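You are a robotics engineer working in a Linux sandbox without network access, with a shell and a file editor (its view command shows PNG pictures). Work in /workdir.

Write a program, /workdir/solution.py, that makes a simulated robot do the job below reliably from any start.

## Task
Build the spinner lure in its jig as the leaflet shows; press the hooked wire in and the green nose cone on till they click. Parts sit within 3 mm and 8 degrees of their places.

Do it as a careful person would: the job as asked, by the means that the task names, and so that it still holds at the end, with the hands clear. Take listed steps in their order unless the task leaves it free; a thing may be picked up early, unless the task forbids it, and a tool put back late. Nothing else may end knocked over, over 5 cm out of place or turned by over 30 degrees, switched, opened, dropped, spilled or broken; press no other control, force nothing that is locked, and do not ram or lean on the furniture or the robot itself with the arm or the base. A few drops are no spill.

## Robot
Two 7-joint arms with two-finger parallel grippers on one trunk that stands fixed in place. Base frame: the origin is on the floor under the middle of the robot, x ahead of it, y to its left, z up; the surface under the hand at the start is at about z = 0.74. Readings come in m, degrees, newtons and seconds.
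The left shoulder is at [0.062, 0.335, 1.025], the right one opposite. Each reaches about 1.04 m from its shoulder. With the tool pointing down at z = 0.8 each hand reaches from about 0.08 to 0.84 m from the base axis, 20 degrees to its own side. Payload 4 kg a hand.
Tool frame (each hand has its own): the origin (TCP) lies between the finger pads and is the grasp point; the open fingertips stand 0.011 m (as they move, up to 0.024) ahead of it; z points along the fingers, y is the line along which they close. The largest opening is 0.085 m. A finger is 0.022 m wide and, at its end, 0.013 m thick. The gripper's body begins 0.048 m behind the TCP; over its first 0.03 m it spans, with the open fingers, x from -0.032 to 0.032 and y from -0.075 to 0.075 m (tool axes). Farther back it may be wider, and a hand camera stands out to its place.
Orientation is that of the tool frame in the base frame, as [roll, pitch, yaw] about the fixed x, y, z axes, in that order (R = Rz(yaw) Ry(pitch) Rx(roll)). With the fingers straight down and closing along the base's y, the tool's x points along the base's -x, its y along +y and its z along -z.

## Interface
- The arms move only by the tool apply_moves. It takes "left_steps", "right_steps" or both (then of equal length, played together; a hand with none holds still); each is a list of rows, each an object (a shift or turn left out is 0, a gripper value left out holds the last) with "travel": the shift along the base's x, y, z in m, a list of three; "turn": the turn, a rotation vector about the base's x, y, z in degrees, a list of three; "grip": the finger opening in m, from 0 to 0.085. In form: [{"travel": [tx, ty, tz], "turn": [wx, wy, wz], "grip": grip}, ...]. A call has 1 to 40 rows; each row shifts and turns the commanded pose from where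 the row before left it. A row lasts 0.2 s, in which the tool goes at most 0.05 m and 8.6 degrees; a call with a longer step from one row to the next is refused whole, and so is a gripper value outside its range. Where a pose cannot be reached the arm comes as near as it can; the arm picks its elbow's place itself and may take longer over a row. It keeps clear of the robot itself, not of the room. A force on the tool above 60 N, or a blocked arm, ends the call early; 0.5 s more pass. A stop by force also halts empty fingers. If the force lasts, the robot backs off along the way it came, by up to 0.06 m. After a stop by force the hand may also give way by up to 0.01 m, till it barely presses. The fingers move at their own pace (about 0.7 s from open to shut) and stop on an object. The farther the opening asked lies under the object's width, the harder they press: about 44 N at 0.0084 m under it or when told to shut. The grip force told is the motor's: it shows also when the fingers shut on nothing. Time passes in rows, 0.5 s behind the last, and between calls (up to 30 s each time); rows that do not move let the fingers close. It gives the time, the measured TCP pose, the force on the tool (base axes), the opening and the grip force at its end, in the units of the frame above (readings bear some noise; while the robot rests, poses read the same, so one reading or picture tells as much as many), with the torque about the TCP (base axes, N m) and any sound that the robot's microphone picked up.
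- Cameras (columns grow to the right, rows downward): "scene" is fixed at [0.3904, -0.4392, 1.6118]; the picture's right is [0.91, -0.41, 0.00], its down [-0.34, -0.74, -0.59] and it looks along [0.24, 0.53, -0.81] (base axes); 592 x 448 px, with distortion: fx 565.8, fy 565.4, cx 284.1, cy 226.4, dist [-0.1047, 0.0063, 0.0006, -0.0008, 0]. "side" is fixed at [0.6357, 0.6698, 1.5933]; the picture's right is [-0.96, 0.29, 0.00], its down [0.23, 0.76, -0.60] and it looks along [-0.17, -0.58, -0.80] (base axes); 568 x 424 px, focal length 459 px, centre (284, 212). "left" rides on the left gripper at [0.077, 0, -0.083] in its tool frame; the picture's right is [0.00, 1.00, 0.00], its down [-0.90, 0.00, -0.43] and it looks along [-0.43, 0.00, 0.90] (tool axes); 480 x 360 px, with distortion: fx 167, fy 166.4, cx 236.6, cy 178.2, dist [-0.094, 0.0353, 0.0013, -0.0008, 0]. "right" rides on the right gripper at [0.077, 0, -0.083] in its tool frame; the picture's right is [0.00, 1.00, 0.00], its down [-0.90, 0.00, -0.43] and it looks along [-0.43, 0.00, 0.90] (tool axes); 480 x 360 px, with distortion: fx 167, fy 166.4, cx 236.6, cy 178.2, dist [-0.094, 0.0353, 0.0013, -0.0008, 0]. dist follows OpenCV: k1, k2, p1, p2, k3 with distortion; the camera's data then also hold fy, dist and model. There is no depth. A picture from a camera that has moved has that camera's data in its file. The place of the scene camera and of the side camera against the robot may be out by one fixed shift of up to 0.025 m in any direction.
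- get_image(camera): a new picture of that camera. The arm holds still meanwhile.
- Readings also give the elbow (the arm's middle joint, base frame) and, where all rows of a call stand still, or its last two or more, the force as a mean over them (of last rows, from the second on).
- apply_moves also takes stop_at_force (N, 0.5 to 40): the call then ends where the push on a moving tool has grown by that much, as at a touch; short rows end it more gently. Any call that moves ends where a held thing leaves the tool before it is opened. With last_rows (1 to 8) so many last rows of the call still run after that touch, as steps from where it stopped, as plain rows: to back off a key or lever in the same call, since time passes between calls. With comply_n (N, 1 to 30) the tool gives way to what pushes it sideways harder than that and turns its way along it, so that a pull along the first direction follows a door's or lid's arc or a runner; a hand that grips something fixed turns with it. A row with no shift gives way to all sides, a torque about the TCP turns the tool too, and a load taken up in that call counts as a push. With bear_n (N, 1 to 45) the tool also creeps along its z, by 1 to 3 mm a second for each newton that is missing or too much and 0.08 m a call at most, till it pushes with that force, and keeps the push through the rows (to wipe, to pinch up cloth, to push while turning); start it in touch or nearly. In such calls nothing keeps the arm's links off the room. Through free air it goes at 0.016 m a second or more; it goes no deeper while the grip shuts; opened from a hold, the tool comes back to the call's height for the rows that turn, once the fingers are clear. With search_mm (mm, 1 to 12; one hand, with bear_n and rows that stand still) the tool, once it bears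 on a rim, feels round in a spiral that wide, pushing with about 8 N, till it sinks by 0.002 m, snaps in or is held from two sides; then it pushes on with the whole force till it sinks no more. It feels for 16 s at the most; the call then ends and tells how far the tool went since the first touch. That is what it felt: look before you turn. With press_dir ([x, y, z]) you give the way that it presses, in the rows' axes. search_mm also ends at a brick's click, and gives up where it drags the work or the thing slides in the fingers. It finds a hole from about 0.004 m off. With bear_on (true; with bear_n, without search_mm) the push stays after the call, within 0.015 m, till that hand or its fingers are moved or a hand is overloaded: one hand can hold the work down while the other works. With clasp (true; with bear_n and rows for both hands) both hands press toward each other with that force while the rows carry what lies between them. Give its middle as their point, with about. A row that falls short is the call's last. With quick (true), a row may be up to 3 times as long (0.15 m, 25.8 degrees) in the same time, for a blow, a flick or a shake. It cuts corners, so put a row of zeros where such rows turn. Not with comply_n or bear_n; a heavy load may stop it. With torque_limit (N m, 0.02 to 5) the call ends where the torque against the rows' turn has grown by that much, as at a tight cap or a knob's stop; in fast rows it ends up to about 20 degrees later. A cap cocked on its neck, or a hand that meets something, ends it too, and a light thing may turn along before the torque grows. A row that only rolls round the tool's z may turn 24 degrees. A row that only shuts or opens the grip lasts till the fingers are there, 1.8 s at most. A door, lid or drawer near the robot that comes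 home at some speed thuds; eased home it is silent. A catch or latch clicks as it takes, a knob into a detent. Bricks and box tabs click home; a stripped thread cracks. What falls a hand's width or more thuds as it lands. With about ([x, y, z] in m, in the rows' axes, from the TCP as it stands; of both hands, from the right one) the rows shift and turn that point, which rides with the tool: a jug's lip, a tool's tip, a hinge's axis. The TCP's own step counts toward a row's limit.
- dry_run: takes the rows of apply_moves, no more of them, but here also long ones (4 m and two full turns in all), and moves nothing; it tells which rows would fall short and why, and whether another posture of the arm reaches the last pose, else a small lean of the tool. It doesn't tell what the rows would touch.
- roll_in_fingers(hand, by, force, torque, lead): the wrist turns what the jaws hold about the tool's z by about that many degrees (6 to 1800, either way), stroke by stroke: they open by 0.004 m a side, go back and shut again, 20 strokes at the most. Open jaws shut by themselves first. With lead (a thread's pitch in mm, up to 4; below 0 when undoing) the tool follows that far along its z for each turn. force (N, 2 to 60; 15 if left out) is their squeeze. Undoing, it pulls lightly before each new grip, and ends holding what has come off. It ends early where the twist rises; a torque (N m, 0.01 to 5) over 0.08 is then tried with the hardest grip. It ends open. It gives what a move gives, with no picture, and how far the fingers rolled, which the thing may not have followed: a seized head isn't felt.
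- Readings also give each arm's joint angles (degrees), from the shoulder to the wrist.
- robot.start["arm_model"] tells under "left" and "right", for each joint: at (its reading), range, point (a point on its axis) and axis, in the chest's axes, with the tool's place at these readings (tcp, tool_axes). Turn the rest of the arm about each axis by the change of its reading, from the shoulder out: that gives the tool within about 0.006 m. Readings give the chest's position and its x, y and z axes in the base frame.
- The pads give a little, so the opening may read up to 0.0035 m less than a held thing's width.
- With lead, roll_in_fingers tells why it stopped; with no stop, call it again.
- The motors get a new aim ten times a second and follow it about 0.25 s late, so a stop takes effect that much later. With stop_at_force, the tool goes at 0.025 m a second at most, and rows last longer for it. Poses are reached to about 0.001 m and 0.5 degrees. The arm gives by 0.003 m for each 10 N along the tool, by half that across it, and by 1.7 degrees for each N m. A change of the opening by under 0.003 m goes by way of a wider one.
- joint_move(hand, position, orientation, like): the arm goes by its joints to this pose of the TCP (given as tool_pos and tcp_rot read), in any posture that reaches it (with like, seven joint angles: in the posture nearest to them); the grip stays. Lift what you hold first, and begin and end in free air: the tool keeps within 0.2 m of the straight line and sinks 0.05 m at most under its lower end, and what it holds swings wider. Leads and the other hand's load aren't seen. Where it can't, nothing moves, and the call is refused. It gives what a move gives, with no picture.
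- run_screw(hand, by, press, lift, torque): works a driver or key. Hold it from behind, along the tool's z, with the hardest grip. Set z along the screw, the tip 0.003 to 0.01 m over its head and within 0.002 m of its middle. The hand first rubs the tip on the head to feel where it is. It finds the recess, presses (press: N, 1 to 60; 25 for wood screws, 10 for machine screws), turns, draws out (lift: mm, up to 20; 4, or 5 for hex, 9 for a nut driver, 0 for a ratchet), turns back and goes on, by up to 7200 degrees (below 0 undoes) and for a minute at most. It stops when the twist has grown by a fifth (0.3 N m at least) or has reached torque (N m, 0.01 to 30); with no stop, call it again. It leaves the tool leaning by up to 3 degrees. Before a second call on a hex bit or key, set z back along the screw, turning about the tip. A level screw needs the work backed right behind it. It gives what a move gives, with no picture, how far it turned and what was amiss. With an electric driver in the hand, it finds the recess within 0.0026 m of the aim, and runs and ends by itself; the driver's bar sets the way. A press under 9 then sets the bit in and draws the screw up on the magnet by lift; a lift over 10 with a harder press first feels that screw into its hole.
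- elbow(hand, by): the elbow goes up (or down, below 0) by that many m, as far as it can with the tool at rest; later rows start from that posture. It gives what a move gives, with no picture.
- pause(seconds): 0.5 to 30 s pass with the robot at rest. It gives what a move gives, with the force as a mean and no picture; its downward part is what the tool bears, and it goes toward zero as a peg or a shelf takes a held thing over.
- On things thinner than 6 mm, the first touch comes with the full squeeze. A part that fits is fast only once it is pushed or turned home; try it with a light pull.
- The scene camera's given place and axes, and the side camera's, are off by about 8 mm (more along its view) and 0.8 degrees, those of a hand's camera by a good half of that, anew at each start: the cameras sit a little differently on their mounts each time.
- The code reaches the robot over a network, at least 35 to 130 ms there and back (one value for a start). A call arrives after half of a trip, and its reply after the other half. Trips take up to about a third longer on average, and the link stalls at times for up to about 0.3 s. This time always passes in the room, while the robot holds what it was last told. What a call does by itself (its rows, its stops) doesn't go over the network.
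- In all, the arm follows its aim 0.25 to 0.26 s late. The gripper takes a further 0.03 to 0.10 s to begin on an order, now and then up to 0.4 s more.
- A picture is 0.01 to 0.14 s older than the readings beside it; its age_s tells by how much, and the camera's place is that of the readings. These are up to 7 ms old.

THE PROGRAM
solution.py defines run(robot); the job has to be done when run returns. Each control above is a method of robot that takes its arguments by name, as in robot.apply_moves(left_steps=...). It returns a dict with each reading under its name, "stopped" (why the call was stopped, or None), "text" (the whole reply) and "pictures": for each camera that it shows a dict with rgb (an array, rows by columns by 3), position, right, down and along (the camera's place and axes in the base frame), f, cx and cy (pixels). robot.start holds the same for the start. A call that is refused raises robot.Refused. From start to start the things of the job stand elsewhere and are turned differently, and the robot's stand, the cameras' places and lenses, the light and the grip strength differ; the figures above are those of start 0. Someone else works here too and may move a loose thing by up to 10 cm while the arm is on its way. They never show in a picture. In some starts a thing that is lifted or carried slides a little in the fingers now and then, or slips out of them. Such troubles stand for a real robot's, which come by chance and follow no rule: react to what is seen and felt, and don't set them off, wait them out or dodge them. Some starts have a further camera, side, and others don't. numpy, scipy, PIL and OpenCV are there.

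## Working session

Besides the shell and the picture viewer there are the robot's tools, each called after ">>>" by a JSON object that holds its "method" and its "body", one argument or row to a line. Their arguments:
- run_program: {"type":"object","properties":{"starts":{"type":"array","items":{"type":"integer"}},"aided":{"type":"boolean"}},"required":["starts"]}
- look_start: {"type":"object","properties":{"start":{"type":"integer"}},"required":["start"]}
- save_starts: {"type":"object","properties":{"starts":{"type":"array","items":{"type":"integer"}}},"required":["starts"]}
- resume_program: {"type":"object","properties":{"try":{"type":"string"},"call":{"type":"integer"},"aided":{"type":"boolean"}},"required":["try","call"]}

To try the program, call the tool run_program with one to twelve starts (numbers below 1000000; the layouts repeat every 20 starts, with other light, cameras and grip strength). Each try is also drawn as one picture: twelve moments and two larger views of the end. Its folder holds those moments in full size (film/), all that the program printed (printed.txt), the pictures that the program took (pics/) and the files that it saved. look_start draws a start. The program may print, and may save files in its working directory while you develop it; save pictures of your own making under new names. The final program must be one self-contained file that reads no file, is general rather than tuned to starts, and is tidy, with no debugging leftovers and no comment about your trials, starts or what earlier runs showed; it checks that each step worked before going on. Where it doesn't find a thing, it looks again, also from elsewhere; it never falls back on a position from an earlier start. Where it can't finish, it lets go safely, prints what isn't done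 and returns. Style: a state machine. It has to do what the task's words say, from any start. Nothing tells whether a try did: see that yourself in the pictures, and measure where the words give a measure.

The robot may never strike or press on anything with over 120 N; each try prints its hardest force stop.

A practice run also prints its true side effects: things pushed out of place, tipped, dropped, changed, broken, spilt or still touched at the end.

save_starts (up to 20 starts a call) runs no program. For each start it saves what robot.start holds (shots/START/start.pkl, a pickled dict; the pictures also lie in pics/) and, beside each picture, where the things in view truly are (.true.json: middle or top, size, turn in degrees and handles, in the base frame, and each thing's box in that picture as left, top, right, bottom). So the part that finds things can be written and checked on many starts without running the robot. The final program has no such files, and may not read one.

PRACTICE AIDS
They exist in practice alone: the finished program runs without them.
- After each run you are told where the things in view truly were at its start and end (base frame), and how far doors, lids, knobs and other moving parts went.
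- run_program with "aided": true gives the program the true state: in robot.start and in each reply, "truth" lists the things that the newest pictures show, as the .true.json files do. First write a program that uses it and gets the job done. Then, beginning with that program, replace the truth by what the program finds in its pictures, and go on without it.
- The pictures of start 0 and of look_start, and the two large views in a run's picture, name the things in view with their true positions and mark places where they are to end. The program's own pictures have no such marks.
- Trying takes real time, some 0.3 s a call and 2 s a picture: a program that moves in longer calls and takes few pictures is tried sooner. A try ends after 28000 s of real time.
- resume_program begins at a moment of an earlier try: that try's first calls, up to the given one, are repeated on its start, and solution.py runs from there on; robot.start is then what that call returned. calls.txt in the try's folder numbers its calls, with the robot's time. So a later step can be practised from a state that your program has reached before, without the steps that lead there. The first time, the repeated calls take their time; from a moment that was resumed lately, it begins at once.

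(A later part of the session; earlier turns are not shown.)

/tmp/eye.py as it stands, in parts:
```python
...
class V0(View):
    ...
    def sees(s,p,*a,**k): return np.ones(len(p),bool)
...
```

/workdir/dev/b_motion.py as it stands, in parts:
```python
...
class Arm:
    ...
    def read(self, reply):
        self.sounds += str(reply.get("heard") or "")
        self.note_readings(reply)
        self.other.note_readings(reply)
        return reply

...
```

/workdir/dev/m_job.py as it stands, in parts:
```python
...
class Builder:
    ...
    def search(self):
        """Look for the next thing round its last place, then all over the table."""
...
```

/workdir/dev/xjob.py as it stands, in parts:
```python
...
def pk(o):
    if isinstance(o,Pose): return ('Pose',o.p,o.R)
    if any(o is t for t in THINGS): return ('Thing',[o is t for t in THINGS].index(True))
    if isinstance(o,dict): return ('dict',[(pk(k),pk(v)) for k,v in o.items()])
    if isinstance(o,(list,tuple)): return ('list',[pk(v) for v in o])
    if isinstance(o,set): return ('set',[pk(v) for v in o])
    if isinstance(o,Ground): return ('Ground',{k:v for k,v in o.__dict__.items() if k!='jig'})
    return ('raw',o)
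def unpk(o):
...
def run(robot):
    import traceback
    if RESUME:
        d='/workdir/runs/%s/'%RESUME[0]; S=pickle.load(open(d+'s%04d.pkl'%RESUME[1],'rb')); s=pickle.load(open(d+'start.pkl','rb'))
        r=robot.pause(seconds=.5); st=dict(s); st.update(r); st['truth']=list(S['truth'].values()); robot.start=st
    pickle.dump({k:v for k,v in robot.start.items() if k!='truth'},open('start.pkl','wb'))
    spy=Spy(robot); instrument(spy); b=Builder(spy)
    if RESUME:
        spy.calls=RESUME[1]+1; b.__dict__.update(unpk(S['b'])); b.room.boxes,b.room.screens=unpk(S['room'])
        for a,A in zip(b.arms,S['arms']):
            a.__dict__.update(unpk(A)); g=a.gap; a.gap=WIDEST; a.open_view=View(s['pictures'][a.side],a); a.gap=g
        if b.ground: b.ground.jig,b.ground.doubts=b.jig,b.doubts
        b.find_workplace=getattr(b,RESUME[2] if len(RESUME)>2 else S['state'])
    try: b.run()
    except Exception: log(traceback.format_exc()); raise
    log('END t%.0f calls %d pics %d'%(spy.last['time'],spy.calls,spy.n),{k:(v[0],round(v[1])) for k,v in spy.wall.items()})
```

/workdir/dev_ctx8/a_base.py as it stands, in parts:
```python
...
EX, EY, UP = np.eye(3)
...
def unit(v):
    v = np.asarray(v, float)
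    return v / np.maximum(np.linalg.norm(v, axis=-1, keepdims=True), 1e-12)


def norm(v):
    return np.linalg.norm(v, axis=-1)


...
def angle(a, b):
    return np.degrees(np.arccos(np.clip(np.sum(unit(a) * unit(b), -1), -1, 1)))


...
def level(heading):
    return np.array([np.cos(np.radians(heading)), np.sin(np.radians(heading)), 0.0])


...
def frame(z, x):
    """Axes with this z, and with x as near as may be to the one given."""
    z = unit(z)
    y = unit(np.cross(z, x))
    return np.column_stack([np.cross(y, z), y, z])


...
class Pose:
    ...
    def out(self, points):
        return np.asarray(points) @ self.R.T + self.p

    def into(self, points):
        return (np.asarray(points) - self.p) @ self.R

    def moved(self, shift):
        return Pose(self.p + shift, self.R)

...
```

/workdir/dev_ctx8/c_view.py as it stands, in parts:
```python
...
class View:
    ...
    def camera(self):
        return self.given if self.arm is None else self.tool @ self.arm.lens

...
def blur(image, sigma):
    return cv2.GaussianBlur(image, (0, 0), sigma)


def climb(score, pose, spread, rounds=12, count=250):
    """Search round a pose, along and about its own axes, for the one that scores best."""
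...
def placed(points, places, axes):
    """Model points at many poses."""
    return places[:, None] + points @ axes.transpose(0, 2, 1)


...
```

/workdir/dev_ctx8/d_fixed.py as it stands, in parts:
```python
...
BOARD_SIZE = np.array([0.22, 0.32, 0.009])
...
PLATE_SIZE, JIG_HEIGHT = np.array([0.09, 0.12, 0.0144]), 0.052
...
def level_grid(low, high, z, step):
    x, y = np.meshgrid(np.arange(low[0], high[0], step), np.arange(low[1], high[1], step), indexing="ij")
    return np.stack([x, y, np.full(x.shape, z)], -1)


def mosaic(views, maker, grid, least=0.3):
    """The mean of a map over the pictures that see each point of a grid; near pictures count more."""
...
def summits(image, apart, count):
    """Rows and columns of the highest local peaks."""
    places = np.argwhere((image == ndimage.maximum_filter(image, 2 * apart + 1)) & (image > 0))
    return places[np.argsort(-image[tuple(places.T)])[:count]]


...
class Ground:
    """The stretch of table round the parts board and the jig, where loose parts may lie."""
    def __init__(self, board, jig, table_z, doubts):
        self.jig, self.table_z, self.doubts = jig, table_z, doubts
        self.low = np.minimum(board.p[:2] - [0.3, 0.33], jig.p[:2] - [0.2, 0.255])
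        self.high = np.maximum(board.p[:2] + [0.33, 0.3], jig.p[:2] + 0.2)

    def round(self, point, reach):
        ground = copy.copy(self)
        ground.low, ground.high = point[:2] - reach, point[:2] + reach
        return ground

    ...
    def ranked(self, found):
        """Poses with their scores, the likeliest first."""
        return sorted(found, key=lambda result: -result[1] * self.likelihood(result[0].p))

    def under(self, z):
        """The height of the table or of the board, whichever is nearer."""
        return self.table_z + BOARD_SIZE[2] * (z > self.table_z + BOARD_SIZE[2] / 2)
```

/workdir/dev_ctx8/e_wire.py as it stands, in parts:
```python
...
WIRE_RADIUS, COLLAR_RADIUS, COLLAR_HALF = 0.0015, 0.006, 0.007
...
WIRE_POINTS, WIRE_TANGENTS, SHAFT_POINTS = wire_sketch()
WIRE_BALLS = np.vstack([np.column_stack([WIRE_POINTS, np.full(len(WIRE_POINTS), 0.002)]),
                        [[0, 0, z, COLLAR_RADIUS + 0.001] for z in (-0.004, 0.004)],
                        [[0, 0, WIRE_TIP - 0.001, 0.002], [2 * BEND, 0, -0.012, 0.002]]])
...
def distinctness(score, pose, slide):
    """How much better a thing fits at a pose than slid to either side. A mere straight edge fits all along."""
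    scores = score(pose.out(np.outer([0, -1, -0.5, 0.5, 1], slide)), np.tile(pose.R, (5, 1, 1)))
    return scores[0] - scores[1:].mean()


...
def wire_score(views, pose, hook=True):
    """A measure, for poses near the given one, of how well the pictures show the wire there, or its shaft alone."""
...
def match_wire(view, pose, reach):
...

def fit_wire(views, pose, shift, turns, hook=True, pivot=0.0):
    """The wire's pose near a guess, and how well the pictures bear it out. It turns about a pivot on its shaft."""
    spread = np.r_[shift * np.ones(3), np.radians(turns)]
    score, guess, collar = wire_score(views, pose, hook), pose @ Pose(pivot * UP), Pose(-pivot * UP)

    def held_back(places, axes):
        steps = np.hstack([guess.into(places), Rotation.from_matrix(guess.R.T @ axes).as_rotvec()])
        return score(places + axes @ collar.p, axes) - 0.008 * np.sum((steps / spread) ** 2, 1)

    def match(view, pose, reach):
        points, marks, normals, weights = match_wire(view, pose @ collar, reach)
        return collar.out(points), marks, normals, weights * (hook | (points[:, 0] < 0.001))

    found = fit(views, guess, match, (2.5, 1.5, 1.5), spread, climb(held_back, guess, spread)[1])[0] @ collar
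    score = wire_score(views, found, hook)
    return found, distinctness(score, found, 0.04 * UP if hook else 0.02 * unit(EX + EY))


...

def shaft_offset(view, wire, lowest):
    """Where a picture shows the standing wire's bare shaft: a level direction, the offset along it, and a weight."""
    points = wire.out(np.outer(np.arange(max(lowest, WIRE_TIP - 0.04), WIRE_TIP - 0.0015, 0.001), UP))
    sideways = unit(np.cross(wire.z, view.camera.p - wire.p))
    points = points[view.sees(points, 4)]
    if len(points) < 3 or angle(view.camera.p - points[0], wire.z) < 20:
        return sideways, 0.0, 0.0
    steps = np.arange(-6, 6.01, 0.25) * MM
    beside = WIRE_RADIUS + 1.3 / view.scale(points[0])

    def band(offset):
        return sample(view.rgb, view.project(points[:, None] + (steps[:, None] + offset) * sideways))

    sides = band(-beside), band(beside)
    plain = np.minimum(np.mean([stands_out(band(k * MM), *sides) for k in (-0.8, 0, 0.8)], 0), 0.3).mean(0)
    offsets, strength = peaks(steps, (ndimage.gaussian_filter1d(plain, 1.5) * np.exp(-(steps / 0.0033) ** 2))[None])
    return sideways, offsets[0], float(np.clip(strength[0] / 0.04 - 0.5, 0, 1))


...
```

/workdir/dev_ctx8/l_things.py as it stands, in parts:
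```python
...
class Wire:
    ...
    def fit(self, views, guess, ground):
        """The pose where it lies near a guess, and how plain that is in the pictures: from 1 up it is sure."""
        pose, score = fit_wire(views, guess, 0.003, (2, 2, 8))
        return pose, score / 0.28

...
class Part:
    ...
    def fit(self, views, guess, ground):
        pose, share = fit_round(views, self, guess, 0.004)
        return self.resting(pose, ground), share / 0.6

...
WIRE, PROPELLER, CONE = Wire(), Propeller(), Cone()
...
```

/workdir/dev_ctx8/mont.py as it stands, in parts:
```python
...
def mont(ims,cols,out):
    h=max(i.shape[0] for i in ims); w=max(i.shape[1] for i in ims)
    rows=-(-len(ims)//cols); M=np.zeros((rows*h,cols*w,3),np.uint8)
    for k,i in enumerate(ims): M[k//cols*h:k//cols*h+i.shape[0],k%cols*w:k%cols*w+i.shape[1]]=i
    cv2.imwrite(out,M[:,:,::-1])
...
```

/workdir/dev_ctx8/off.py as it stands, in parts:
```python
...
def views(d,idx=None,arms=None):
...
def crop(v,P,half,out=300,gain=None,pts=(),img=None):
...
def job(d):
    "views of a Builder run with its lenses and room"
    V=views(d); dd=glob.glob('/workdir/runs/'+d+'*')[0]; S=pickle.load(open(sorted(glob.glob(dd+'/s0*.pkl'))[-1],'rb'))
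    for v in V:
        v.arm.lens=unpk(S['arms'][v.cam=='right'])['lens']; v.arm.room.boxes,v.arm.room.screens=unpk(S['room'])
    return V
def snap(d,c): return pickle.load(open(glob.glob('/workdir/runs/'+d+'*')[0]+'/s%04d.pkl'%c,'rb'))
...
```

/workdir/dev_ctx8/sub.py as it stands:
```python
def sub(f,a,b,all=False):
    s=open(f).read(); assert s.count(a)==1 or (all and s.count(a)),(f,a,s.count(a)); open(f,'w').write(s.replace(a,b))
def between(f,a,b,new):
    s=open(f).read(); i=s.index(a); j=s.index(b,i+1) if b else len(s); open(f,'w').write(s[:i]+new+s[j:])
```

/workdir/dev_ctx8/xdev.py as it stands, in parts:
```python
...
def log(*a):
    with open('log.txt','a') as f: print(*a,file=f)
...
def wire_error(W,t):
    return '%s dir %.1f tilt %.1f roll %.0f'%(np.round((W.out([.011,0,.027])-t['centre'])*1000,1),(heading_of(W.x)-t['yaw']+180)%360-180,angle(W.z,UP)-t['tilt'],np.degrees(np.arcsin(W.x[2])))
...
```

>>> {"method": "run_program", "body": {
  "starts": [108,109,110,111,112,113],
  "aided": true
}}

```text
start 108: the program ran to its end; ended at 268 s after 117 calls; force stops 0; side effects: none; picture: runs/030_start108/film.png
truly, at the start (base frame, m): lure skirt middle [0.34, 0.19, 0.753], turned 151.0 degrees; brass lure body middle [0.405, 0.427, 0.754], turned 18.0 degrees; red bead middle [0.616, 0.301, 0.747], turned -142.0 degrees; lure propeller middle [0.353, 0.235, 0.749], turned 14.0 degrees; yellow bead middle [0.45, 0.363, 0.755], turned 30.0 degrees; hooked wire middle [0.35, 0.143, 0.747], turned -26.0 degrees; nose cone middle [0.33, 0.378, 0.754], turned 136.0 degrees; lure jig middle [0.46, -0.115, 0.766], turned -90.0 degrees; lure parts board middle [0.47, 0.245, 0.761], turned -90.0 degrees
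truly, at the end (base frame, m): lure skirt middle [0.34, 0.19, 0.753], turned 151.0 degrees; brass lure body middle [0.405, 0.427, 0.754], turned 18.0 degrees; red bead middle [0.616, 0.301, 0.747], turned -142.0 degrees; lure propeller middle [0.353, 0.235, 0.749], turned 14.0 degrees; yellow bead middle [0.45, 0.363, 0.755], turned 30.0 degrees; hooked wire middle [0.46, -0.113, 0.843], turned -90.0 degrees; nose cone middle [0.33, 0.378, 0.754], turned 136.0 degrees; lure jig middle [0.46, -0.115, 0.766], turned -90.0 degrees; lure leaflet middle [0.76, -0.022, 0.873], turned -86.0 degrees; yellow beaded hook middle [0.377, -0.408, 0.756], turned -82.0 degrees; blue beaded hook middle [0.462, -0.426, 0.756], turned -96.0 degrees; yellow rig braid middle [0.39, -0.513, 0.75]; red beaded hook middle [0.559, -0.412, 0.756], turned -76.0 degrees; lure parts board middle [0.47, 0.245, 0.761], turned -90.0 degrees; blue rig braid middle [0.47, -0.528, 0.75]; rig parts board middle [0.47, -0.525, 0.747], turned -90.0 degrees
Setback: the hooked wire has left the right hand.
The hooked wire is in place.

start 109: the program ran to its end; ended at 652 s after 262 calls; force stops 0; side effects: none; picture: runs/030_start109/film.png
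truly, at the start (base frame, m): lure skirt middle [0.299, -0.059, 0.758], turned -157.0 degrees; brass lure body middle [0.294, 0.087, 0.754], turned -107.0 degrees; red bead middle [0.391, 0.061, 0.756], turned -82.0 degrees; lure propeller middle [0.41, 0.213, 0.749], turned -102.0 degrees; yellow bead middle [0.552, 0.088, 0.746], turned -175.0 degrees; hooked wire middle [0.334, 0.235, 0.745], turned 171.0 degrees; nose cone middle [0.469, 0.241, 0.754], turned 158.0 degrees; lure jig middle [0.41, -0.315, 0.766], turned -90.0 degrees; lure leaflet middle [0.77, -0.14, 0.873], turned -90.0 degrees; lure parts board middle [0.42, 0.045, 0.761], turned -90.0 degrees
truly, at the end (base frame, m): lure skirt middle [0.299, -0.059, 0.758], turned -157.0 degrees; brass lure body middle [0.294, 0.087, 0.754], turned -107.0 degrees; red bead middle [0.391, 0.061, 0.756], turned -81.0 degrees; lure propeller middle [0.41, 0.213, 0.749], turned -102.0 degrees; yellow bead middle [0.552, 0.088, 0.746], turned -175.0 degrees; hooked wire middle [0.386, -0.299, 0.757], turned -32.0 degrees; nose cone middle [0.469, 0.241, 0.754], turned 158.0 degrees; blue beaded hook middle [0.412, -0.626, 0.756], turned -96.0 degrees; yellow beaded hook middle [0.327, -0.608, 0.756], turned -82.0 degrees; red beaded hook middle [0.509, -0.612, 0.756], turned -76.0 degrees; yellow rig braid middle [0.34, -0.713, 0.75]; blue rig braid middle [0.42, -0.728, 0.75]; rig parts board middle [0.42, -0.725, 0.747], turned -90.0 degrees; yellow lead weight middle [0.346, -0.797, 0.757], turned -104.0 degrees; lure jig middle [0.41, -0.315, 0.766], turned -90.0 degrees; lure parts board middle [0.42, 0.045, 0.761], turned -90.0 degrees
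Setback: the hooked wire has left the right hand.
Setback: the hooked wire is not to be seen.
Setback: the hooked wire is not to be seen.
Setback: the hooked wire is not to be seen.
Not done: fitting the hooked wire, fitting the orange skirt, fitting the brass body, fitting the red bead, fitting the propeller, fitting the yellow bead, fitting the nose cone.

start 110: the program ran to its end; ended at 215 s after 97 calls; force stops 0; side effects: none; picture: runs/030_start110/film.png
truly, at the start (base frame, m): lure skirt middle [0.663, 0.026, 0.753], turned -14.0 degrees; brass lure body middle [0.521, 0.086, 0.763], turned -129.0 degrees; red bead middle [0.368, 0.216, 0.747], turned 113.0 degrees; lure propeller middle [0.47, 0.125, 0.756], turned -8.0 degrees; yellow bead middle [0.623, 0.046, 0.755], turned -93.0 degrees; hooked wire middle [0.676, 0.301, 0.746], turned -34.0 degrees; nose cone middle [0.667, 0.174, 0.754], turned -54.0 degrees; lure parts board middle [0.52, 0.145, 0.761], turned -90.0 degrees; lure jig middle [0.51, -0.215, 0.766], turned -90.0 degrees
truly, at the end (base frame, m): lure skirt middle [0.663, 0.026, 0.753], turned -14.0 degrees; brass lure body middle [0.521, 0.086, 0.763], turned -129.0 degrees; red bead middle [0.368, 0.216, 0.747], turned 113.0 degrees; lure propeller middle [0.47, 0.125, 0.756], turned -8.0 degrees; yellow bead middle [0.623, 0.046, 0.755], turned -93.0 degrees; hooked wire middle [0.51, -0.213, 0.843], turned -89.0 degrees; nose cone middle [0.667, 0.174, 0.754], turned -54.0 degrees; lure jig middle [0.51, -0.215, 0.766], turned -90.0 degrees; yellow beaded hook middle [0.427, -0.508, 0.756], turned -82.0 degrees; blue beaded hook middle [0.512, -0.525, 0.756], turned -96.0 degrees;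 lure parts board middle [0.52, 0.145, 0.761], turned -90.0 degrees; lure leaflet middle [0.851, -0.034, 0.873], turned -104.0 degrees; blue rig braid middle [0.521, -0.628, 0.75]; rig parts board middle [0.52, -0.625, 0.747], turned -90.0 degrees; red beaded hook middle [0.609, -0.512, 0.756], turned -76.0 degrees; yellow lead weight middle [0.446, -0.697, 0.757], turned -104.0 degrees
Setback: the hooked wire has left the right hand.
The hooked wire is in place.

start 111: the program ran to its end; ended at 145 s after 56 calls; force stops 0; side effects: none; picture: runs/030_start111/film.png
truly, at the start (base frame, m): lure skirt middle [0.593, 0.202, 0.753], turned -178.0 degrees; brass lure body middle [0.28, 0.266, 0.754], turned 154.0 degrees; red bead middle [0.351, 0.178, 0.757], turned 11.0 degrees; lure propeller middle [0.52, 0.124, 0.756], turned 168.0 degrees; yellow bead middle [0.522, -0.028, 0.748], turned 69.0 degrees; hooked wire middle [0.408, -0.016, 0.748], turned 111.0 degrees; nose cone middle [0.391, 0.055, 0.763], turned 36.0 degrees; lure jig middle [0.41, -0.215, 0.766], turned -90.0 degrees; lure leaflet middle [0.758, 0.029, 0.873], turned -79.0 degrees; lure parts board middle [0.42, 0.145, 0.761], turned -90.0 degrees
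truly, at the end (base frame, m): lure skirt middle [0.593, 0.202, 0.753], turned -178.0 degrees; brass lure body middle [0.28, 0.266, 0.754], turned 154.0 degrees; red bead middle [0.351, 0.178, 0.757], turned 11.0 degrees; lure propeller middle [0.52, 0.124, 0.756], turned 168.0 degrees; yellow bead middle [0.522, -0.028, 0.748], turned 69.0 degrees; hooked wire middle [0.408, -0.016, 0.748], turned 111.0 degrees; nose cone middle [0.391, 0.055, 0.763], turned 36.0 degrees; blue beaded hook middle [0.412, -0.526, 0.756], turned -96.0 degrees; yellow beaded hook middle [0.327, -0.508, 0.756], turned -82.0 degrees; red beaded hook middle [0.509, -0.512, 0.756], turned -76.0 degrees; yellow rig braid middle [0.341, -0.613, 0.75]; blue rig braid middle [0.421, -0.628, 0.75]; rig parts board middle [0.42, -0.625, 0.747], turned -90.0 degrees; red rig braid middle [0.508, -0.619, 0.75]; yellow lead weight middle [0.346, -0.697, 0.757], turned -104.0 degrees; lure jig middle [0.41, -0.215, 0.766], turned -90.0 degrees
Setback: the fingers have no way to the hooked wire.
Setback: the fingers have no way to the hooked wire.
Setback: the fingers have no way to the hooked wire.
Setback: the fingers have no way to the hooked wire.
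Not done: fitting the hooked wire, fitting the orange skirt, fitting the brass body, fitting the red bead, fitting the propeller, fitting the yellow bead, fitting the nose cone.

start 112: the program ran to its end; ended at 552 s after 237 calls; force stops 0; side effects: none; picture: runs/030_start112/film.png
truly, at the start (base frame, m): lure skirt middle [0.392, 0.151, 0.762], turned 139.0 degrees; brass lure body middle [0.502, -0.063, 0.754], turned -162.0 degrees; red bead middle [0.424, -0.058, 0.756], turned 144.0 degrees; lure propeller middle [0.435, 0.273, 0.747], turned 164.0 degrees; yellow bead middle [0.506, 0.235, 0.746], turned 113.0 degrees; hooked wire middle [0.277, 0.207, 0.75], turned -100.0 degrees; nose cone middle [0.5, 0.028, 0.754], turned -94.0 degrees; lure parts board middle [0.356, 0.07, 0.761], turned -92.0 degrees; lure jig middle [0.36, -0.265, 0.766], turned -90.0 degrees; lure leaflet middle [0.705, -0.032, 0.873], turned -76.0 degrees
truly, at the end (base frame, m): lure skirt middle [0.392, 0.15, 0.762], turned 139.0 degrees; brass lure body middle [0.502, -0.063, 0.754], turned -162.0 degrees; red bead middle [0.424, -0.058, 0.756], turned 144.0 degrees; lure propeller middle [0.435, 0.273, 0.747], turned 164.0 degrees; yellow bead middle [0.506, 0.235, 0.746], turned 113.0 degrees; hooked wire middle [0.402, -0.267, 0.758], turned 11.0 degrees; nose cone middle [0.5, 0.028, 0.754], turned -94.0 degrees; blue beaded hook middle [0.362, -0.576, 0.756], turned -96.0 degrees; red beaded hook middle [0.459, -0.562, 0.756], turned -76.0 degrees; yellow beaded hook middle [0.277, -0.558, 0.756], turned -82.0 degrees; blue rig braid middle [0.37, -0.678, 0.75]; rig parts board middle [0.37, -0.675, 0.747], turned -90.0 degrees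; red rig braid middle [0.458, -0.669, 0.75]; yellow rig braid middle [0.29, -0.663, 0.75]; yellow lead weight middle [0.296, -0.747, 0.757], turned -104.0 degrees; lure jig middle [0.36, -0.265, 0.766], turned -90.0 degrees
Setback: the hooked wire has left the right hand.
Setback: the hooked wire is not to be seen.
Setback: the hooked wire is not to be seen.
Setback: the hooked wire is not to be seen.
Setback: the hooked wire is not to be seen.
Not done: fitting the hooked wire, fitting the orange skirt, fitting the brass body, fitting the red bead, fitting the propeller, fitting the yellow bead, fitting the nose cone.

start 113: the program ran to its end; ended at 232 s after 96 calls; force stops 0; side effects: none; picture: runs/030_start113/film.png
truly, at the start (base frame, m): lure skirt middle [0.389, 0.264, 0.762], turned -14.0 degrees; brass lure body middle [0.464, 0.176, 0.763], turned 57.0 degrees; red bead middle [0.444, 0.256, 0.756], turned 89.0 degrees; lure propeller middle [0.362, 0.161, 0.756], turned 161.0 degrees; yellow bead middle [0.225, 0.196, 0.746], turned -150.0 degrees; hooked wire middle [0.537, 0.058, 0.743], turned 0.0 degrees; nose cone middle [0.458, 0.386, 0.754], turned 16.0 degrees; lure jig middle [0.36, -0.165, 0.766], turned -90.0 degrees; lure parts board middle [0.37, 0.195, 0.761], turned -90.0 degrees; lure leaflet middle [0.729, -0.065, 0.873], turned -84.0 degrees
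truly, at the end (base frame, m): lure skirt middle [0.389, 0.264, 0.762], turned -14.0 degrees; brass lure body middle [0.464, 0.176, 0.763], turned 57.0 degrees; red bead middle [0.444, 0.256, 0.756], turned 89.0 degrees; lure propeller middle [0.362, 0.161, 0.756], turned 161.0 degrees; yellow bead middle [0.225, 0.196, 0.746], turned -150.0 degrees; hooked wire middle [0.36, -0.163, 0.843], turned -90.0 degrees; nose cone middle [0.458, 0.386, 0.754], turned 16.0 degrees; lure jig middle [0.36, -0.165, 0.766], turned -90.0 degrees; blue beaded hook middle [0.362, -0.476, 0.756], turned -96.0 degrees; red beaded hook middle [0.459, -0.462, 0.756], turned -76.0 degrees; yellow beaded hook middle [0.277, -0.458, 0.756], turned -82.0 degrees; blue rig braid middle [0.371, -0.578, 0.75]; rig parts board middle [0.37, -0.575, 0.747], turned -90.0 degrees; yellow rig braid middle [0.291, -0.563, 0.75]; red rig braid middle [0.458, -0.569, 0.75]; lure leaflet middle [0.729, -0.065, 0.873], turned -84.0 degrees
Setback: the hooked wire no longer lies where it was seen.
Setback: the hooked wire has left the right hand.
The hooked wire is in place.
```

```bash
cd /workdir/runs; grep -h -B1 -A3 "standing" 030_start*/log.txt | cut -c1-130 | head -40; head -16 030_start111/log.txt | cut -c1-200; grep -A22 INJECT 030_start109/log.txt | cut -c1-150; cat ../dev/k_grasp.py; cd ../dev; cat > /tmp/a.py <<'E'
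exec(open('/workdir/dev/off.py').read())
ims=[]
for d in ('030_start111','030_start109','030_start112'):
    V=job(d); P=np.array(V[-1].truth['hooked wire']['centre']); print(V[-1].truth['hooked wire'])
    W=[v for v in V if (v.tag.startswith(('search','locate'))) and v.sees(P[None],20)[0]]
    W=sorted(W,key=lambda v:norm(v.camera.p-P)); W=[W[0],W[len(W)//4],W[len(W)//2]]
    ims+=[crop(v,P,.12,360) for v in W]
mont(ims,3,'/tmp/a.png')
E
python3 /tmp/a.py
```

```text
  jig(2) [0.5 0.  0. ] -0.0
  standing score 0.47 [ 0.1  0.  -0.8] dir -0.0 tilt 0.2 roll 0
tamp:hooked wire c91 p23 t226 cpu36
  gap 0.1 [-0.2 -0.2  0. ]
    l  snap short 2.9 F [-0.7 -0.1  3.9] load None 
--
  jig(2) [ 0.6 -0.   0.2] -0.1
  standing score 0.39 [ 0.   0.1 -0.5] dir -0.1 tilt 0.5 roll 0
  TRUE [0.46, -0.113, 0.843] -90.0 0 jig [0.46, -0.115] -90.0
next_thing:hooked wire c115 p25 t268 cpu38
END t268 calls 115 pics 25 {'get_image': (25, 18), 'joint_move': (55, 134), 'apply_moves': (35, 35)}
--
  jig(2) [ 0.3 -0.2  0. ] 0.0
  standing score -0.04 [ 24.7 -15.2  86.8] dir -58.0 tilt -94.5 roll -1
search:hooked wire c89 p23 t205 cpu33
    no view left [ 0.411 -0.303  0.74 ] [50 25 75]
  places(2) hook None
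--
  jig(2) [0.7 0.  0. ] 0.1
  standing score 0.42 [-0.1  0.4 -1. ] dir -0.9 tilt 0.2 roll 0
  TRUE [0.51, -0.213, 0.843] -89.0 0 jig [0.51, -0.215] -90.0
next_thing:hooked wire c97 p23 t215 cpu33
END t215 calls 97 pics 23 {'get_image': (23, 16), 'joint_move': (39, 104), 'apply_moves': (35, 36)}
--
  jig(2) [-0.  -0.2  0. ] 0.0
  standing score 0.04 [-42.4   3.6  85.3] dir -101.0 tilt -92.0 roll -1
search:hooked wire c98 p23 t215 cpu34
  places(3) hook None
  places(5) hook None | oran [-0.2  0.7  0.2] tilt 0/0 | bras [ 0.3 -0.7  0.3] tilt 0/0 | red  [0.4 0.3 1.3] tilt 0/0 | prop [0.6 
--
  jig(1) [-0.2  0.1  0. ] 0.0
  standing score 0.49 [ 0.3  0.3 -0.4] dir 0.0 tilt 0.0 roll 0
  TRUE [0.36, -0.163, 0.843] -90.0 0 jig [0.36, -0.165] -90.0
next_thing:hooked wire c95 p24 t230 cpu34
END t232 calls 96 pics 24 {'get_image': (24, 16), 'joint_move': (37, 119), 'apply_moves': (35, 38)}
find_workplace:hooked wire c0 p0 t0 cpu1
  board [-0.   0.2  0. ] 0.0 jig [1.1 0.2 0. ] 0.0 leaflets [array([0.81, 0.05, 0.83])]
calibrate_hands:hooked wire c6 p4 t8 cpu8
  jig(12) [ 0.5 -0.1  0. ] -0.3
  places(5) hook [ 1.3  0.6 -2.8] dir -2.6 tilt 2.6 roll -1 | oran [-0.5 -0.5  0.2] tilt 0/0 | bras [-0.4  0.4  0.1] tilt 0/0 | red  [-0.   0.2  0.8] tilt 0/4 | prop [-0.6  0.1  1.5] yaw -0 tilt 1/0 |
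  board [-0.1  0.1  0. ] 0.0 holder [0.055 0.105 0.017] [7, 5]
locate:hooked wire c25 p12 t50 cpu26
  at [ 1.  -0.6 -5.2] dir -2.5 tilt 2.0 roll -4 pick
pick:hooked wire c32 p14 t83 cpu27
set_aside:hooked wire c32 p14 t83 cpu27
  !! the fingers have no way to the hooked wire
recover:hooked wire c34 p14 t92 cpu28
locate:hooked wire c34 p14 t92 cpu28
  at [ 0.2 -0.2 -4.5] dir -0.5 tilt 0.0 roll -3 pick
pick:hooked wire c39 p16 t102 cpu29
set_aside:hooked wire c39 p16 t102 cpu29
  INJECT 1
  gap 0.0 [0.3 0.2 0.3]
insert:hooked wire c60 p18 t134 cpu31
  !! the hooked wire has left the right hand
recover:hooked wire c76 p21 t166 cpu32
check_wire:hooked wire c81 p21 t188 cpu32
  jig(2) [ 0.3 -0.2  0. ] 0.0
  standing score -0.04 [ 24.7 -15.2  86.8] dir -58.0 tilt -94.5 roll -1
search:hooked wire c89 p23 t205 cpu33
    no view left [ 0.411 -0.303  0.74 ] [50 25 75]
  places(2) hook None
  places(5) hook None | oran [ 0.3 -0.4 -0.5] tilt 30/29 | bras [-0.5  0.1  0.6] tilt 0/0 | red  [-0.5  0.3  1.2] tilt 0/0 | prop [ 1.   0.5 -0.7] yaw
  places(14) hook None
  !! the hooked wire is not to be seen
recover:hooked wire c125 p39 t291 cpu63
locate:hooked wire c125 p39 t291 cpu63
  at None search
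search:hooked wire c125 p39 t291 cpu63
  places(5) hook [-23.5 -19.4  -6.1] dir 155.6 tilt -12.6 roll 15 | oran [ 0.3 -0.2 -0.5] tilt 29/29 | bras [-0.2  0.1  0.8] tilt 0/0 | red  [-0.4  0.
locate:hooked wire c136 p44 t315 cpu80
  at [-23.5 -19.4  -6.1] dir 155.6 tilt -12.6 roll 15 search
search:hooked wire c141 p46 t346 cpu81
    no view left [ 0.39  -0.312  0.74 ] [50 25 75]
# --------------------------------------------------------------------- grasps

LET_GO = 0.009


def finger_points(gap):
    """Points in the tool frame on the ends of both fingers."""
    end = [(x, y, 0) for x in np.linspace(-0.011, 0.011, 7) for y in (0, 0.005, 0.01)]
    flanks = [(x, y, z) for x in (-0.011, 0, 0.011) for y, z in ((0.013, 0.004), (0.013, 0.02), (0, 0.02), (0.016, 0.035))]
    return np.array([[x, side * (gap / 2 + y), tip_reach(gap) - z] for side in (-1, 1) for x, y, z in end + flanks])


def pad_spots(deepest, corner=False):
    """Spots on the pads (off their middle, and back from their ends) down their middle or toward a corner."""
    depths = np.arange(deepest, 0.0008, -0.0002)
    return np.column_stack([(depths - 0.011) * corner, depths])


def inset(spots):
    """How far spots lie within the pads."""
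    return np.minimum(0.011 - np.abs(spots[..., 0]), spots[..., 1])


ANY_SPOTS = np.array([(aside, depth) for aside in (0, 3, -3, 5, -5, 7, -7, 8, -8, 9, -9)
                      for depth in (8, 6, 5, 4, 3.3, 2.7, 2.1, 1.5, 1)]) * MM
ANY_SPOTS = ANY_SPOTS[np.argsort(-inset(ANY_SPOTS).round(5), kind="stable")]


def hand_room(pose, gaps, balls):
    """How far the hand stays from some balls, at these openings."""
    if len(balls) == 0:
        return np.inf
    local, least = pose.into(balls[:, :3])[:, None], np.inf
    for gap in gaps:
        middles, half = finger_boxes(gap)
        rest = hand_balls(gap)[4:]
        distances = np.hstack([box_distance(local - middles, half), norm(local - rest[:, :3]) - rest[:, 3]])
        least = min(least, (distances.min(1) - balls[:, 3]).min())
    return least


class Grasp:
    """A way to take a thing: the tool's pose, the opening to come with and the width that is gripped."""

    def __init__(self, pose, opening, width, cost):
        self.pose, self.opening, self.cost = pose, opening, cost
        self.width = self.narrowest = width
        self.above, self.q = pose.moved(0.05 * UP), None


def pinch(room, others, point, axes, width, spots, cost=0.0):
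    """A list with the best grasp of a point with these tool axes, empty where the fingers have no room.

    The point comes to the first of some spots on the pads that the room allows. others are balls
    that the hand should keep clear of.
    """
    grasps, room = [], room.near(point, 0.06 + width / 2)
    places = point - np.column_stack([spots[:, 0], np.zeros(len(spots)), tip_reach(width) - spots[:, 1]]) @ axes.T
    for spare, more in ((0.016, 0), (0.011, 0.6), (0.007, 1.1)):
        if grasps and grasps[-1].cost < cost + more:
            break
        gaps = np.linspace(width, width + spare, 3)
        fingers = np.vstack([finger_points(gap) for gap in gaps]) @ axes.T
        clear = room.distance(places[:, None] + fingers, room.screens).min(1) > 1.5 * MM
        if clear.any():
            pose, hold = Pose(places[clear.argmax()], axes), inset(spots[clear.argmax()])
            free = min(hand_room(pose, gaps, others), room.distance(pose.p + fingers).min() + 0.0025, 0.004)
            grasps.append(Grasp(pose, width + spare, width,
                                cost + more + 10 * max(1 - hold / 0.004, 0) ** 2 + 6 * (1 - free / 0.004) ** 2))
    return sorted(grasps, key=lambda grasp: grasp.cost)[:1]


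def reachable(arm, grasps, limit, onward=lambda grasp: 0.0):
    """The cheapest grasp that the arm reaches, or None; onward tells the cost of what has to follow it."""
    best, least = None, np.inf
    for grasp in sorted(grasps, key=lambda grasp: grasp.cost):
        if grasp.cost > min(least - 0.3, limit):
            break
        grasp.q, cost = arm.posture(grasp.above, 0.002, gap=grasp.opening)
        if grasp.q is None or grasp.cost + cost > least:
            continue
        low = arm.kin.refined(grasp.q, grasp.pose)
        if low is None or arm.clearance(low, grasp.opening, reaching=True) < 0.001:
            continue
        cost += grasp.cost + onward(grasp)
        if cost < least:
            best, least = grasp, cost
    return best


def layings(thing, held, gap):
    """Tool poses that set a held thing down on the origin, each with a cost, the cheapest first."""
    options, hand = [], hand_balls(gap + LET_GO)[4:]
    fingers = np.vstack([finger_points(gap), finger_points(gap + LET_GO)])
    for axis, lean in [(EY, lean) for lean in range(-70, 71, 5)] + [(EX, lean) for lean in range(-40, 41, 5) if lean]:
        tool = Pose([0, 0, 0], turn(axis, lean) @ leaning(0, 0))
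        balls = balls_at(tool @ held, thing.balls)
        foot = (balls[:, 2] - balls[:, 3]).min()
        lowest = min(foot, tool.out(fingers)[:, 2].min(), (tool.out(hand[:, :3])[:, 2] - hand[:, 3]).min() - 0.002)
        options.append((thing.unrest((tool @ held).R) + 700 * (foot - lowest) + abs(lean) / 60,
                        tool.moved(-np.array([*balls[:, :2].mean(0), lowest]))))
    return sorted(options, key=lambda option: option[0])


{'name': 'hooked wire', 'centre': [0.408, -0.016, 0.748], 'size': [0.034, 0.012, 0.175], 'yaw': 111.0, 'tilt': 86, 'foot_top_z': [0.735, 0.761]}
{'name': 'hooked wire', 'centre': [0.386, -0.299, 0.757], 'size': [0.034, 0.012, 0.175], 'yaw': -32.0, 'tilt': 96, 'foot_top_z': [0.738, 0.776]}
{'name': 'hooked wire', 'centre': [0.402, -0.267, 0.758], 'size': [0.034, 0.012, 0.175], 'yaw': 11.0, 'tilt': 93, 'foot_top_z': [0.743, 0.773]}
```

View /tmp/a.png

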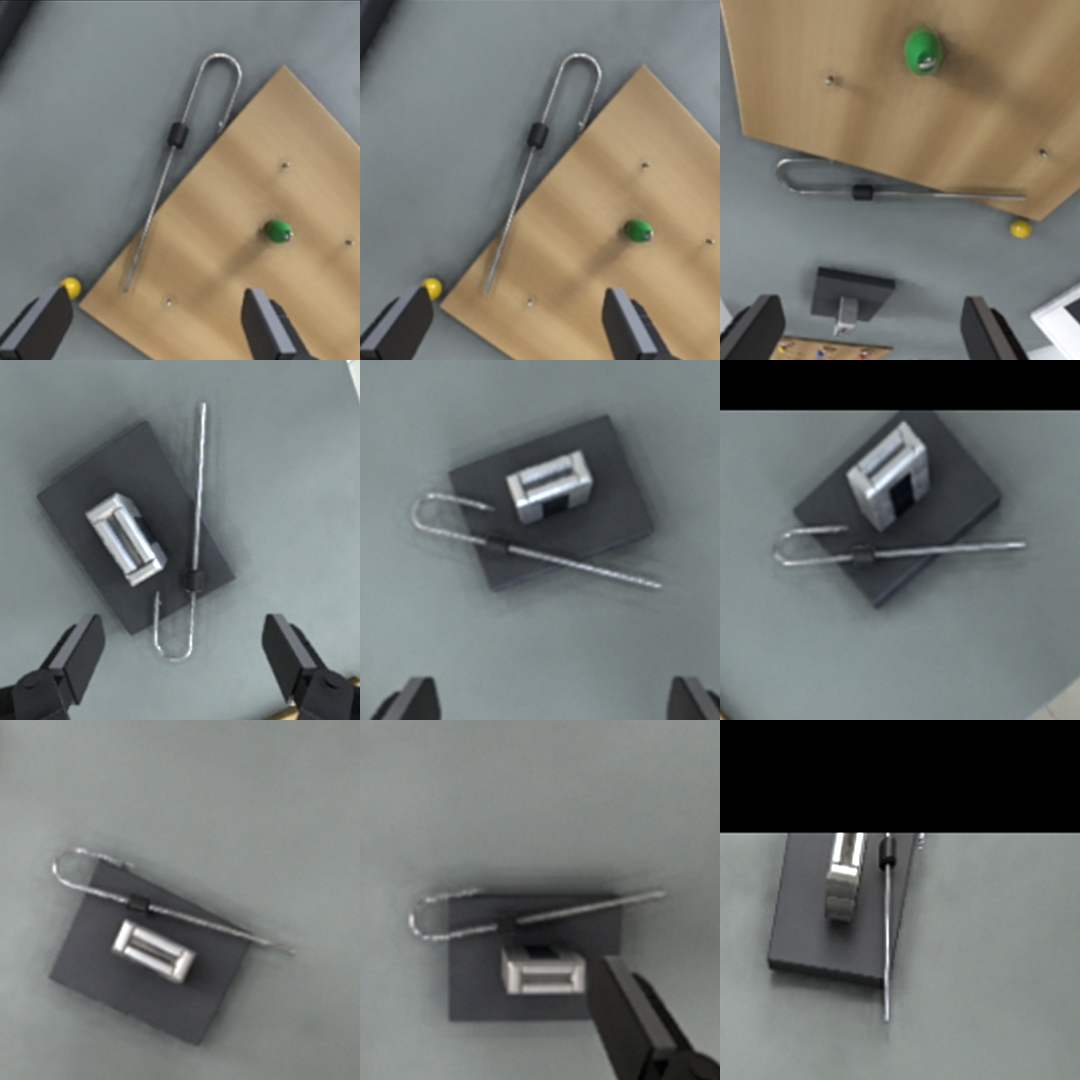

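```bash
cd /workdir/dev; cat > /tmp/a.py <<'E'
exec(open('/workdir/dev/off.py').read())
V=job('030_start111'); T=V[13].truth['hooked wire']
for idx in ((12,13),(14,15)):
    W=[V[i] for i in idx]
    for v in W: print(v.i,np.round(v.camera.p-T['centre'],3),v.age)
S=snap('030_start111',25); g=unpk(S['b'])['places'][WIRE]; print(wire_error(g,T))
W=V[12:14]
p,s=fit_wire(W,g,.003,(2,2,8)); print(wire_error(p,T),s)
p2,s=fit_wire(W,p.moved(.005*UP),.003,(2,2,8)); print(wire_error(p2,T),s)
p3,s=fit_wire(V[4:16],p.moved(.005*UP),.003,(2,2,8)); print(wire_error(p3,T),s)
ims=[crop(v,np.array(T['centre']),.1,600,pts=[p.out(WIRE_POINTS),p.moved(.0045*UP).out(WIRE_POINTS)]) for v in W]
mont(ims,2,'/tmp/a.png')
E
python3 /tmp/a.py; grep -h "^  at.*dir" ../runs/02[6-9]*/log.txt ../runs/030*/log.txt | awk '{gsub(/[\[\]]/," "); print $4}' | sort -n | tr '\n' ' '
```

```text
12 [-0.036  0.092  0.131] 0.081
13 [-0.017 -0.013  0.157] 0.094
14 [-0.037  0.091  0.129] 0.088
15 [ 0.009 -0.003  0.154] 0.089
[ 1.3  0.6 -2.8] dir -2.6 tilt 2.6 roll -1
[ 1.  -0.6 -5.2] dir -2.5 tilt 2.0 roll -4 0.37888232467488725
[ 0.2  0.1 -3.5] dir -0.4 tilt -0.0 roll -3 0.38964051565559227
[ 0.2  0.2 -2.5] dir -0.3 tilt 0.3 roll -0 0.4562871071337736
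-6.8 -6.6 -6.3 -6.1 -5.4 -5.3 -5.2 -4.5 -4.4 -4.4 -3.9 -3.8 -2.9 -2.9 -2.9 -2.4 -2.3 -2.2 -2.2 -2.1 -2. -2. -1.8 -1.7 -1.6 -1.6 -1.6 -1.6 -1.5 -1.5 -1.4 -1.1 -1. -0.9 -0.9 -0.8 -0.6 -0.5 -0.4 -0.3 -0.3 -0.2 -0.2 -0.1 -0.1 -0.1 0. 0. 0.1 0.2 0.2 0.2 0.3 0.3 0.3 0.3 0.3 0.3 0.4 0.4 0.4 0.4 0.5 0.5 0.6 0.6 0.7 0.7 0.8 0.8 0.9 0.9 1.1 1.1 1.1 1.1 1.2 1.4 1.5 2.1 2.8 10. 31.8 57.6 138.3 154.4 
```

View /tmp/a.png

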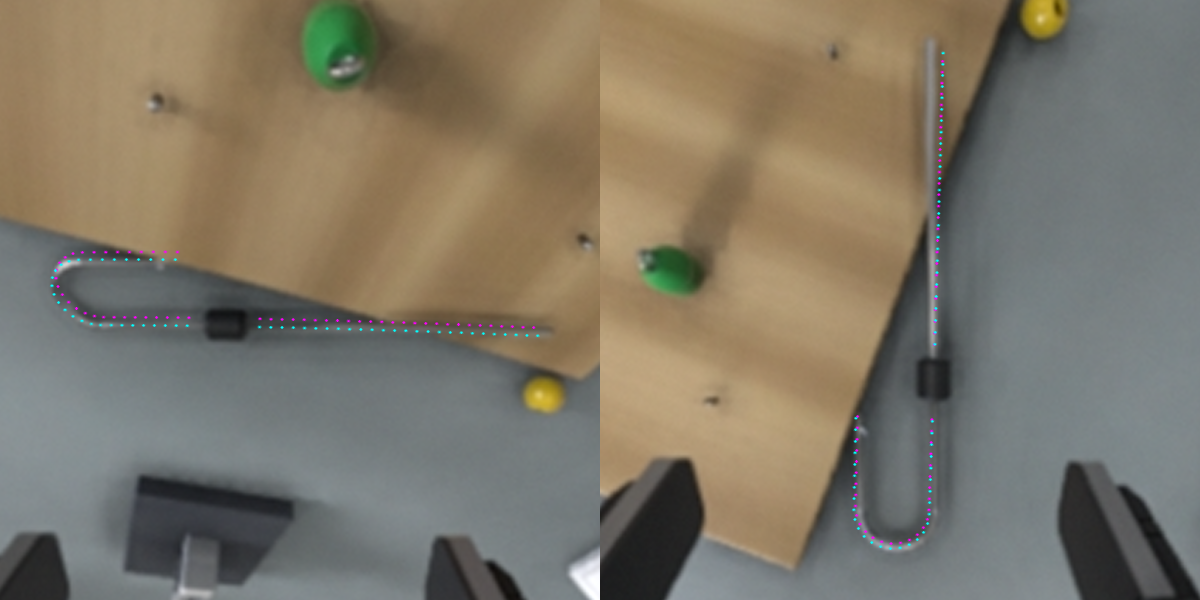

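```bash
cd /workdir/dev; cat > /tmp/ed.py <<'E'
exec(open('/workdir/dev/sub.py').read())
f='d_fixed.py'
sub(f,"self.jig, self.table_z, self.doubts = jig, table_z, doubts","self.board, self.jig, self.table_z, self.doubts = board, jig, table_z, doubts")
sub(f,'''    def under(self, z):''','''    def sunk(self, points, radii):
        """How deep balls reach into the table, the board or the jig's plate."""
        rises = [size[2] * np.all(np.abs(top.into(points)[..., :2]) < size[:2] / 2 - 0.002, -1)
                 for top, size in ((self.board, BOARD_SIZE), (self.jig, PLATE_SIZE))]
        return np.maximum(self.table_z + np.maximum(*rises) + radii - points[..., 2], 0).max(-1)

    def under(self, z):''')
f='e_wire.py'
between(f,'def fit_wire(','def shaft_offset','''def fit_wire(views, pose, shift, turns, hook=True, pivot=0.0, ground=None):
    """The wire's pose near a guess, and how well the pictures bear it out.

    It turns about a pivot on its shaft, and stays above the ground if that is given.
    """
    spread = np.r_[shift * np.ones(3), np.radians(turns)]
    score, guess, collar = wire_score(views, pose, hook), pose @ Pose(pivot * UP), Pose(-pivot * UP)

    def sunk(places, axes):
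        return ground.sunk(placed(WIRE_BALLS[:, :3], places, axes), WIRE_BALLS[:, 3] - 0.001) if ground else 0

    def held_back(places, axes):
        steps = np.hstack([guess.into(places), Rotation.from_matrix(guess.R.T @ axes).as_rotvec()])
        places = places + axes @ collar.p
        return score(places, axes) - 0.008 * np.sum((steps / spread) ** 2, 1) - 60 * sunk(places, axes)

    def match(view, pose, reach):
        points, marks, normals, weights = match_wire(view, pose @ collar, reach)
        return collar.out(points), marks, normals, weights * (hook | (points[:, 0] < 0.001))

    rough = climb(held_back, guess, spread)[1]
    found = fit(views, guess, match, (2.5, 1.5, 1.5), spread, rough)[0] @ collar
    if sunk(found.p[None], found.R[None]) > 0.001:
        found = rough @ collar
    score = wire_score(views, found, hook)
    return found, distinctness(score, found, 0.04 * UP if hook else 0.02 * unit(EX + EY))


def lying_wire(views, collars, slopes):
    """The best pose for a lying wire with its collar at one of some places, and its score."""
    best = (-np.inf, None)
    for heading in range(0, 360, 15):
        for side in (90, -90):
            ways = np.array([frame(level(heading + off) + slope * UP, level(heading + off + side))
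                             for off in (0, -3, 3, -6, 6) for slope in slopes])
            places, axes = np.repeat(collars, len(ways), 0), np.tile(ways, (len(collars), 1, 1))
            scores = wire_score(views, Pose(collars.mean(0), ways[0]))(places, axes)
            if scores.max() > best[0]:
                best = (scores.max(), Pose(places[scores.argmax()], axes[scores.argmax()]))
    return best[1], distinctness(wire_score(views, best[1]), best[1], 0.04 * UP)


def find_wire(views, ground):
    """The places, with scores, where a dark collar with a thin shaft and a hook shows. The likeliest comes first.

    On the jig's dark plate the collar does not stand out, so it is tried everywhere there.
    """
    grid = ground.grid(0.010)
    dark = mosaic(views, darkness, grid)
    collars = [grid[row, column] for row, column in summits(blur(dark, 2) - blur(dark, 5), 9, 8)]
    found = [lying_wire([view for view in views if view.sees(collar[None])[0]],
                        collar + np.outer([-0.004, 0.005], UP), (0, -0.12, 0.12)) for collar in collars]
    plate = ground.jig.out(level_grid(-PLATE_SIZE / 2, PLATE_SIZE / 2 + 0.005, PLATE_SIZE[2] + COLLAR_RADIUS - JIG_HEIGHT, 0.005))
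    over = sorted((view for view in views if view.sees(plate).all()), key=lambda view: norm(view.camera.p - ground.jig.p))
    found = ground.ranked(found)[:3] + [lying_wire([view], plate.reshape(-1, 3), [0]) for view in over[:2]]
    return ground.ranked([fit_wire(views, pose, 0.004, (3, 3, 12), ground=ground) for pose, _ in found])


''')
sub('l_things.py','pose, score = fit_wire(views, guess, 0.003, (2, 2, 8))','pose, score = fit_wire(views, guess, 0.003, (2, 2, 8), ground=ground)')
sub('xjob.py',"if k!='jig'})","if k not in('jig','board')})")
sub('xjob.py',"b.ground.jig,b.ground.doubts=b.jig,b.doubts","b.ground.board,b.ground.jig,b.ground.doubts=b.board,b.jig,b.doubts")
sub('off.py',"b.ground.jig,b.ground.doubts=b.jig,b.doubts","b.ground.board,b.ground.jig,b.ground.doubts=b.board,b.jig,b.doubts")
E
python3 /tmp/ed.py; cat > /tmp/w.py <<'E'
exec(open('/workdir/dev/off.py').read())
import re
rows=[]
for d in sorted(glob.glob('/workdir/runs/02[5-9]_start*')+glob.glob('/workdir/runs/030_start*'))[int(sys.argv[1])::2]:
    L=open(d+'/log.txt').read(); m=re.search(r'locate:hooked wire c(\d+) p(\d+).*\n  at (.*) (\w+)\n\w+:hooked wire c\d+ p(\d+)',L)
    if not m or m[4]!='pick': continue
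    n=os.path.basename(d); S=snap(n+'/',int(m[1])); B=unpk(S['b'])
    W=views(n+'/',range(int(m[2]),int(m[5])))
    for v in W: v.arm.lens=unpk(S['arms'][v.cam=='right'])['lens']; v.arm.room.boxes,v.arm.room.screens=unpk(S['room'])
    T=W[-1].truth['hooked wire']; g=Ground(B['board'],B['jig'],.74,[]); guess=B['places'][WIRE]
    a,sa=fit_wire(W,guess,.003,(2,2,8)); b,sb=fit_wire(W,guess,.003,(2,2,8),ground=g)
    e=lambda P:(P.out([.011,0,.027])-T['centre'])*1000
    rows.append((n,e(a),e(b),sa,sb,angle(a.z,UP)-T['tilt'],angle(b.z,UP)-T['tilt']))
    if max(np.abs(e(a)).max(),np.abs(e(b)).max())>2: print(n[:3],n[9:],wire_error(a,T),'%.2f |'%sa,wire_error(b,T),'%.2f'%sb)
print('rms',np.sqrt(np.mean([r[1]**2 for r in rows],0)),np.sqrt(np.mean([r[2]**2 for r in rows],0)),'min score',min(r[3] for r in rows),min(r[4] for r in rows),len(rows))
E
python3 /tmp/w.py 0 > /tmp/e0 2>&1 & python3 /tmp/w.py 1 > /tmp/e1 2>&1; wait; cat /tmp/e0 /tmp/e1
```

```text
Traceback (most recent call last):
  File "/tmp/w.py", line 7, in <module>
    n=os.path.basename(d); S=snap(n+'/',int(m[1])); B=unpk(S['b'])
                             ~~~~^^^^^^^^^^^^^^^^^
  File "<string>", line 67, in snap
NotADirectoryError: [Errno 20] Not a directory: '/workdir/runs/025_start20/p013.pkl/s0026.pkl'
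Traceback (most recent call last):
  File "/tmp/w.py", line 7, in <module>
    n=os.path.basename(d); S=snap(n+'/',int(m[1])); B=unpk(S['b'])
                             ~~~~^^^^^^^^^^^^^^^^^
  File "<string>", line 67, in snap
NotADirectoryError: [Errno 20] Not a directory: '/workdir/runs/025_start51/s0045.pkl/s0025.pkl'
```

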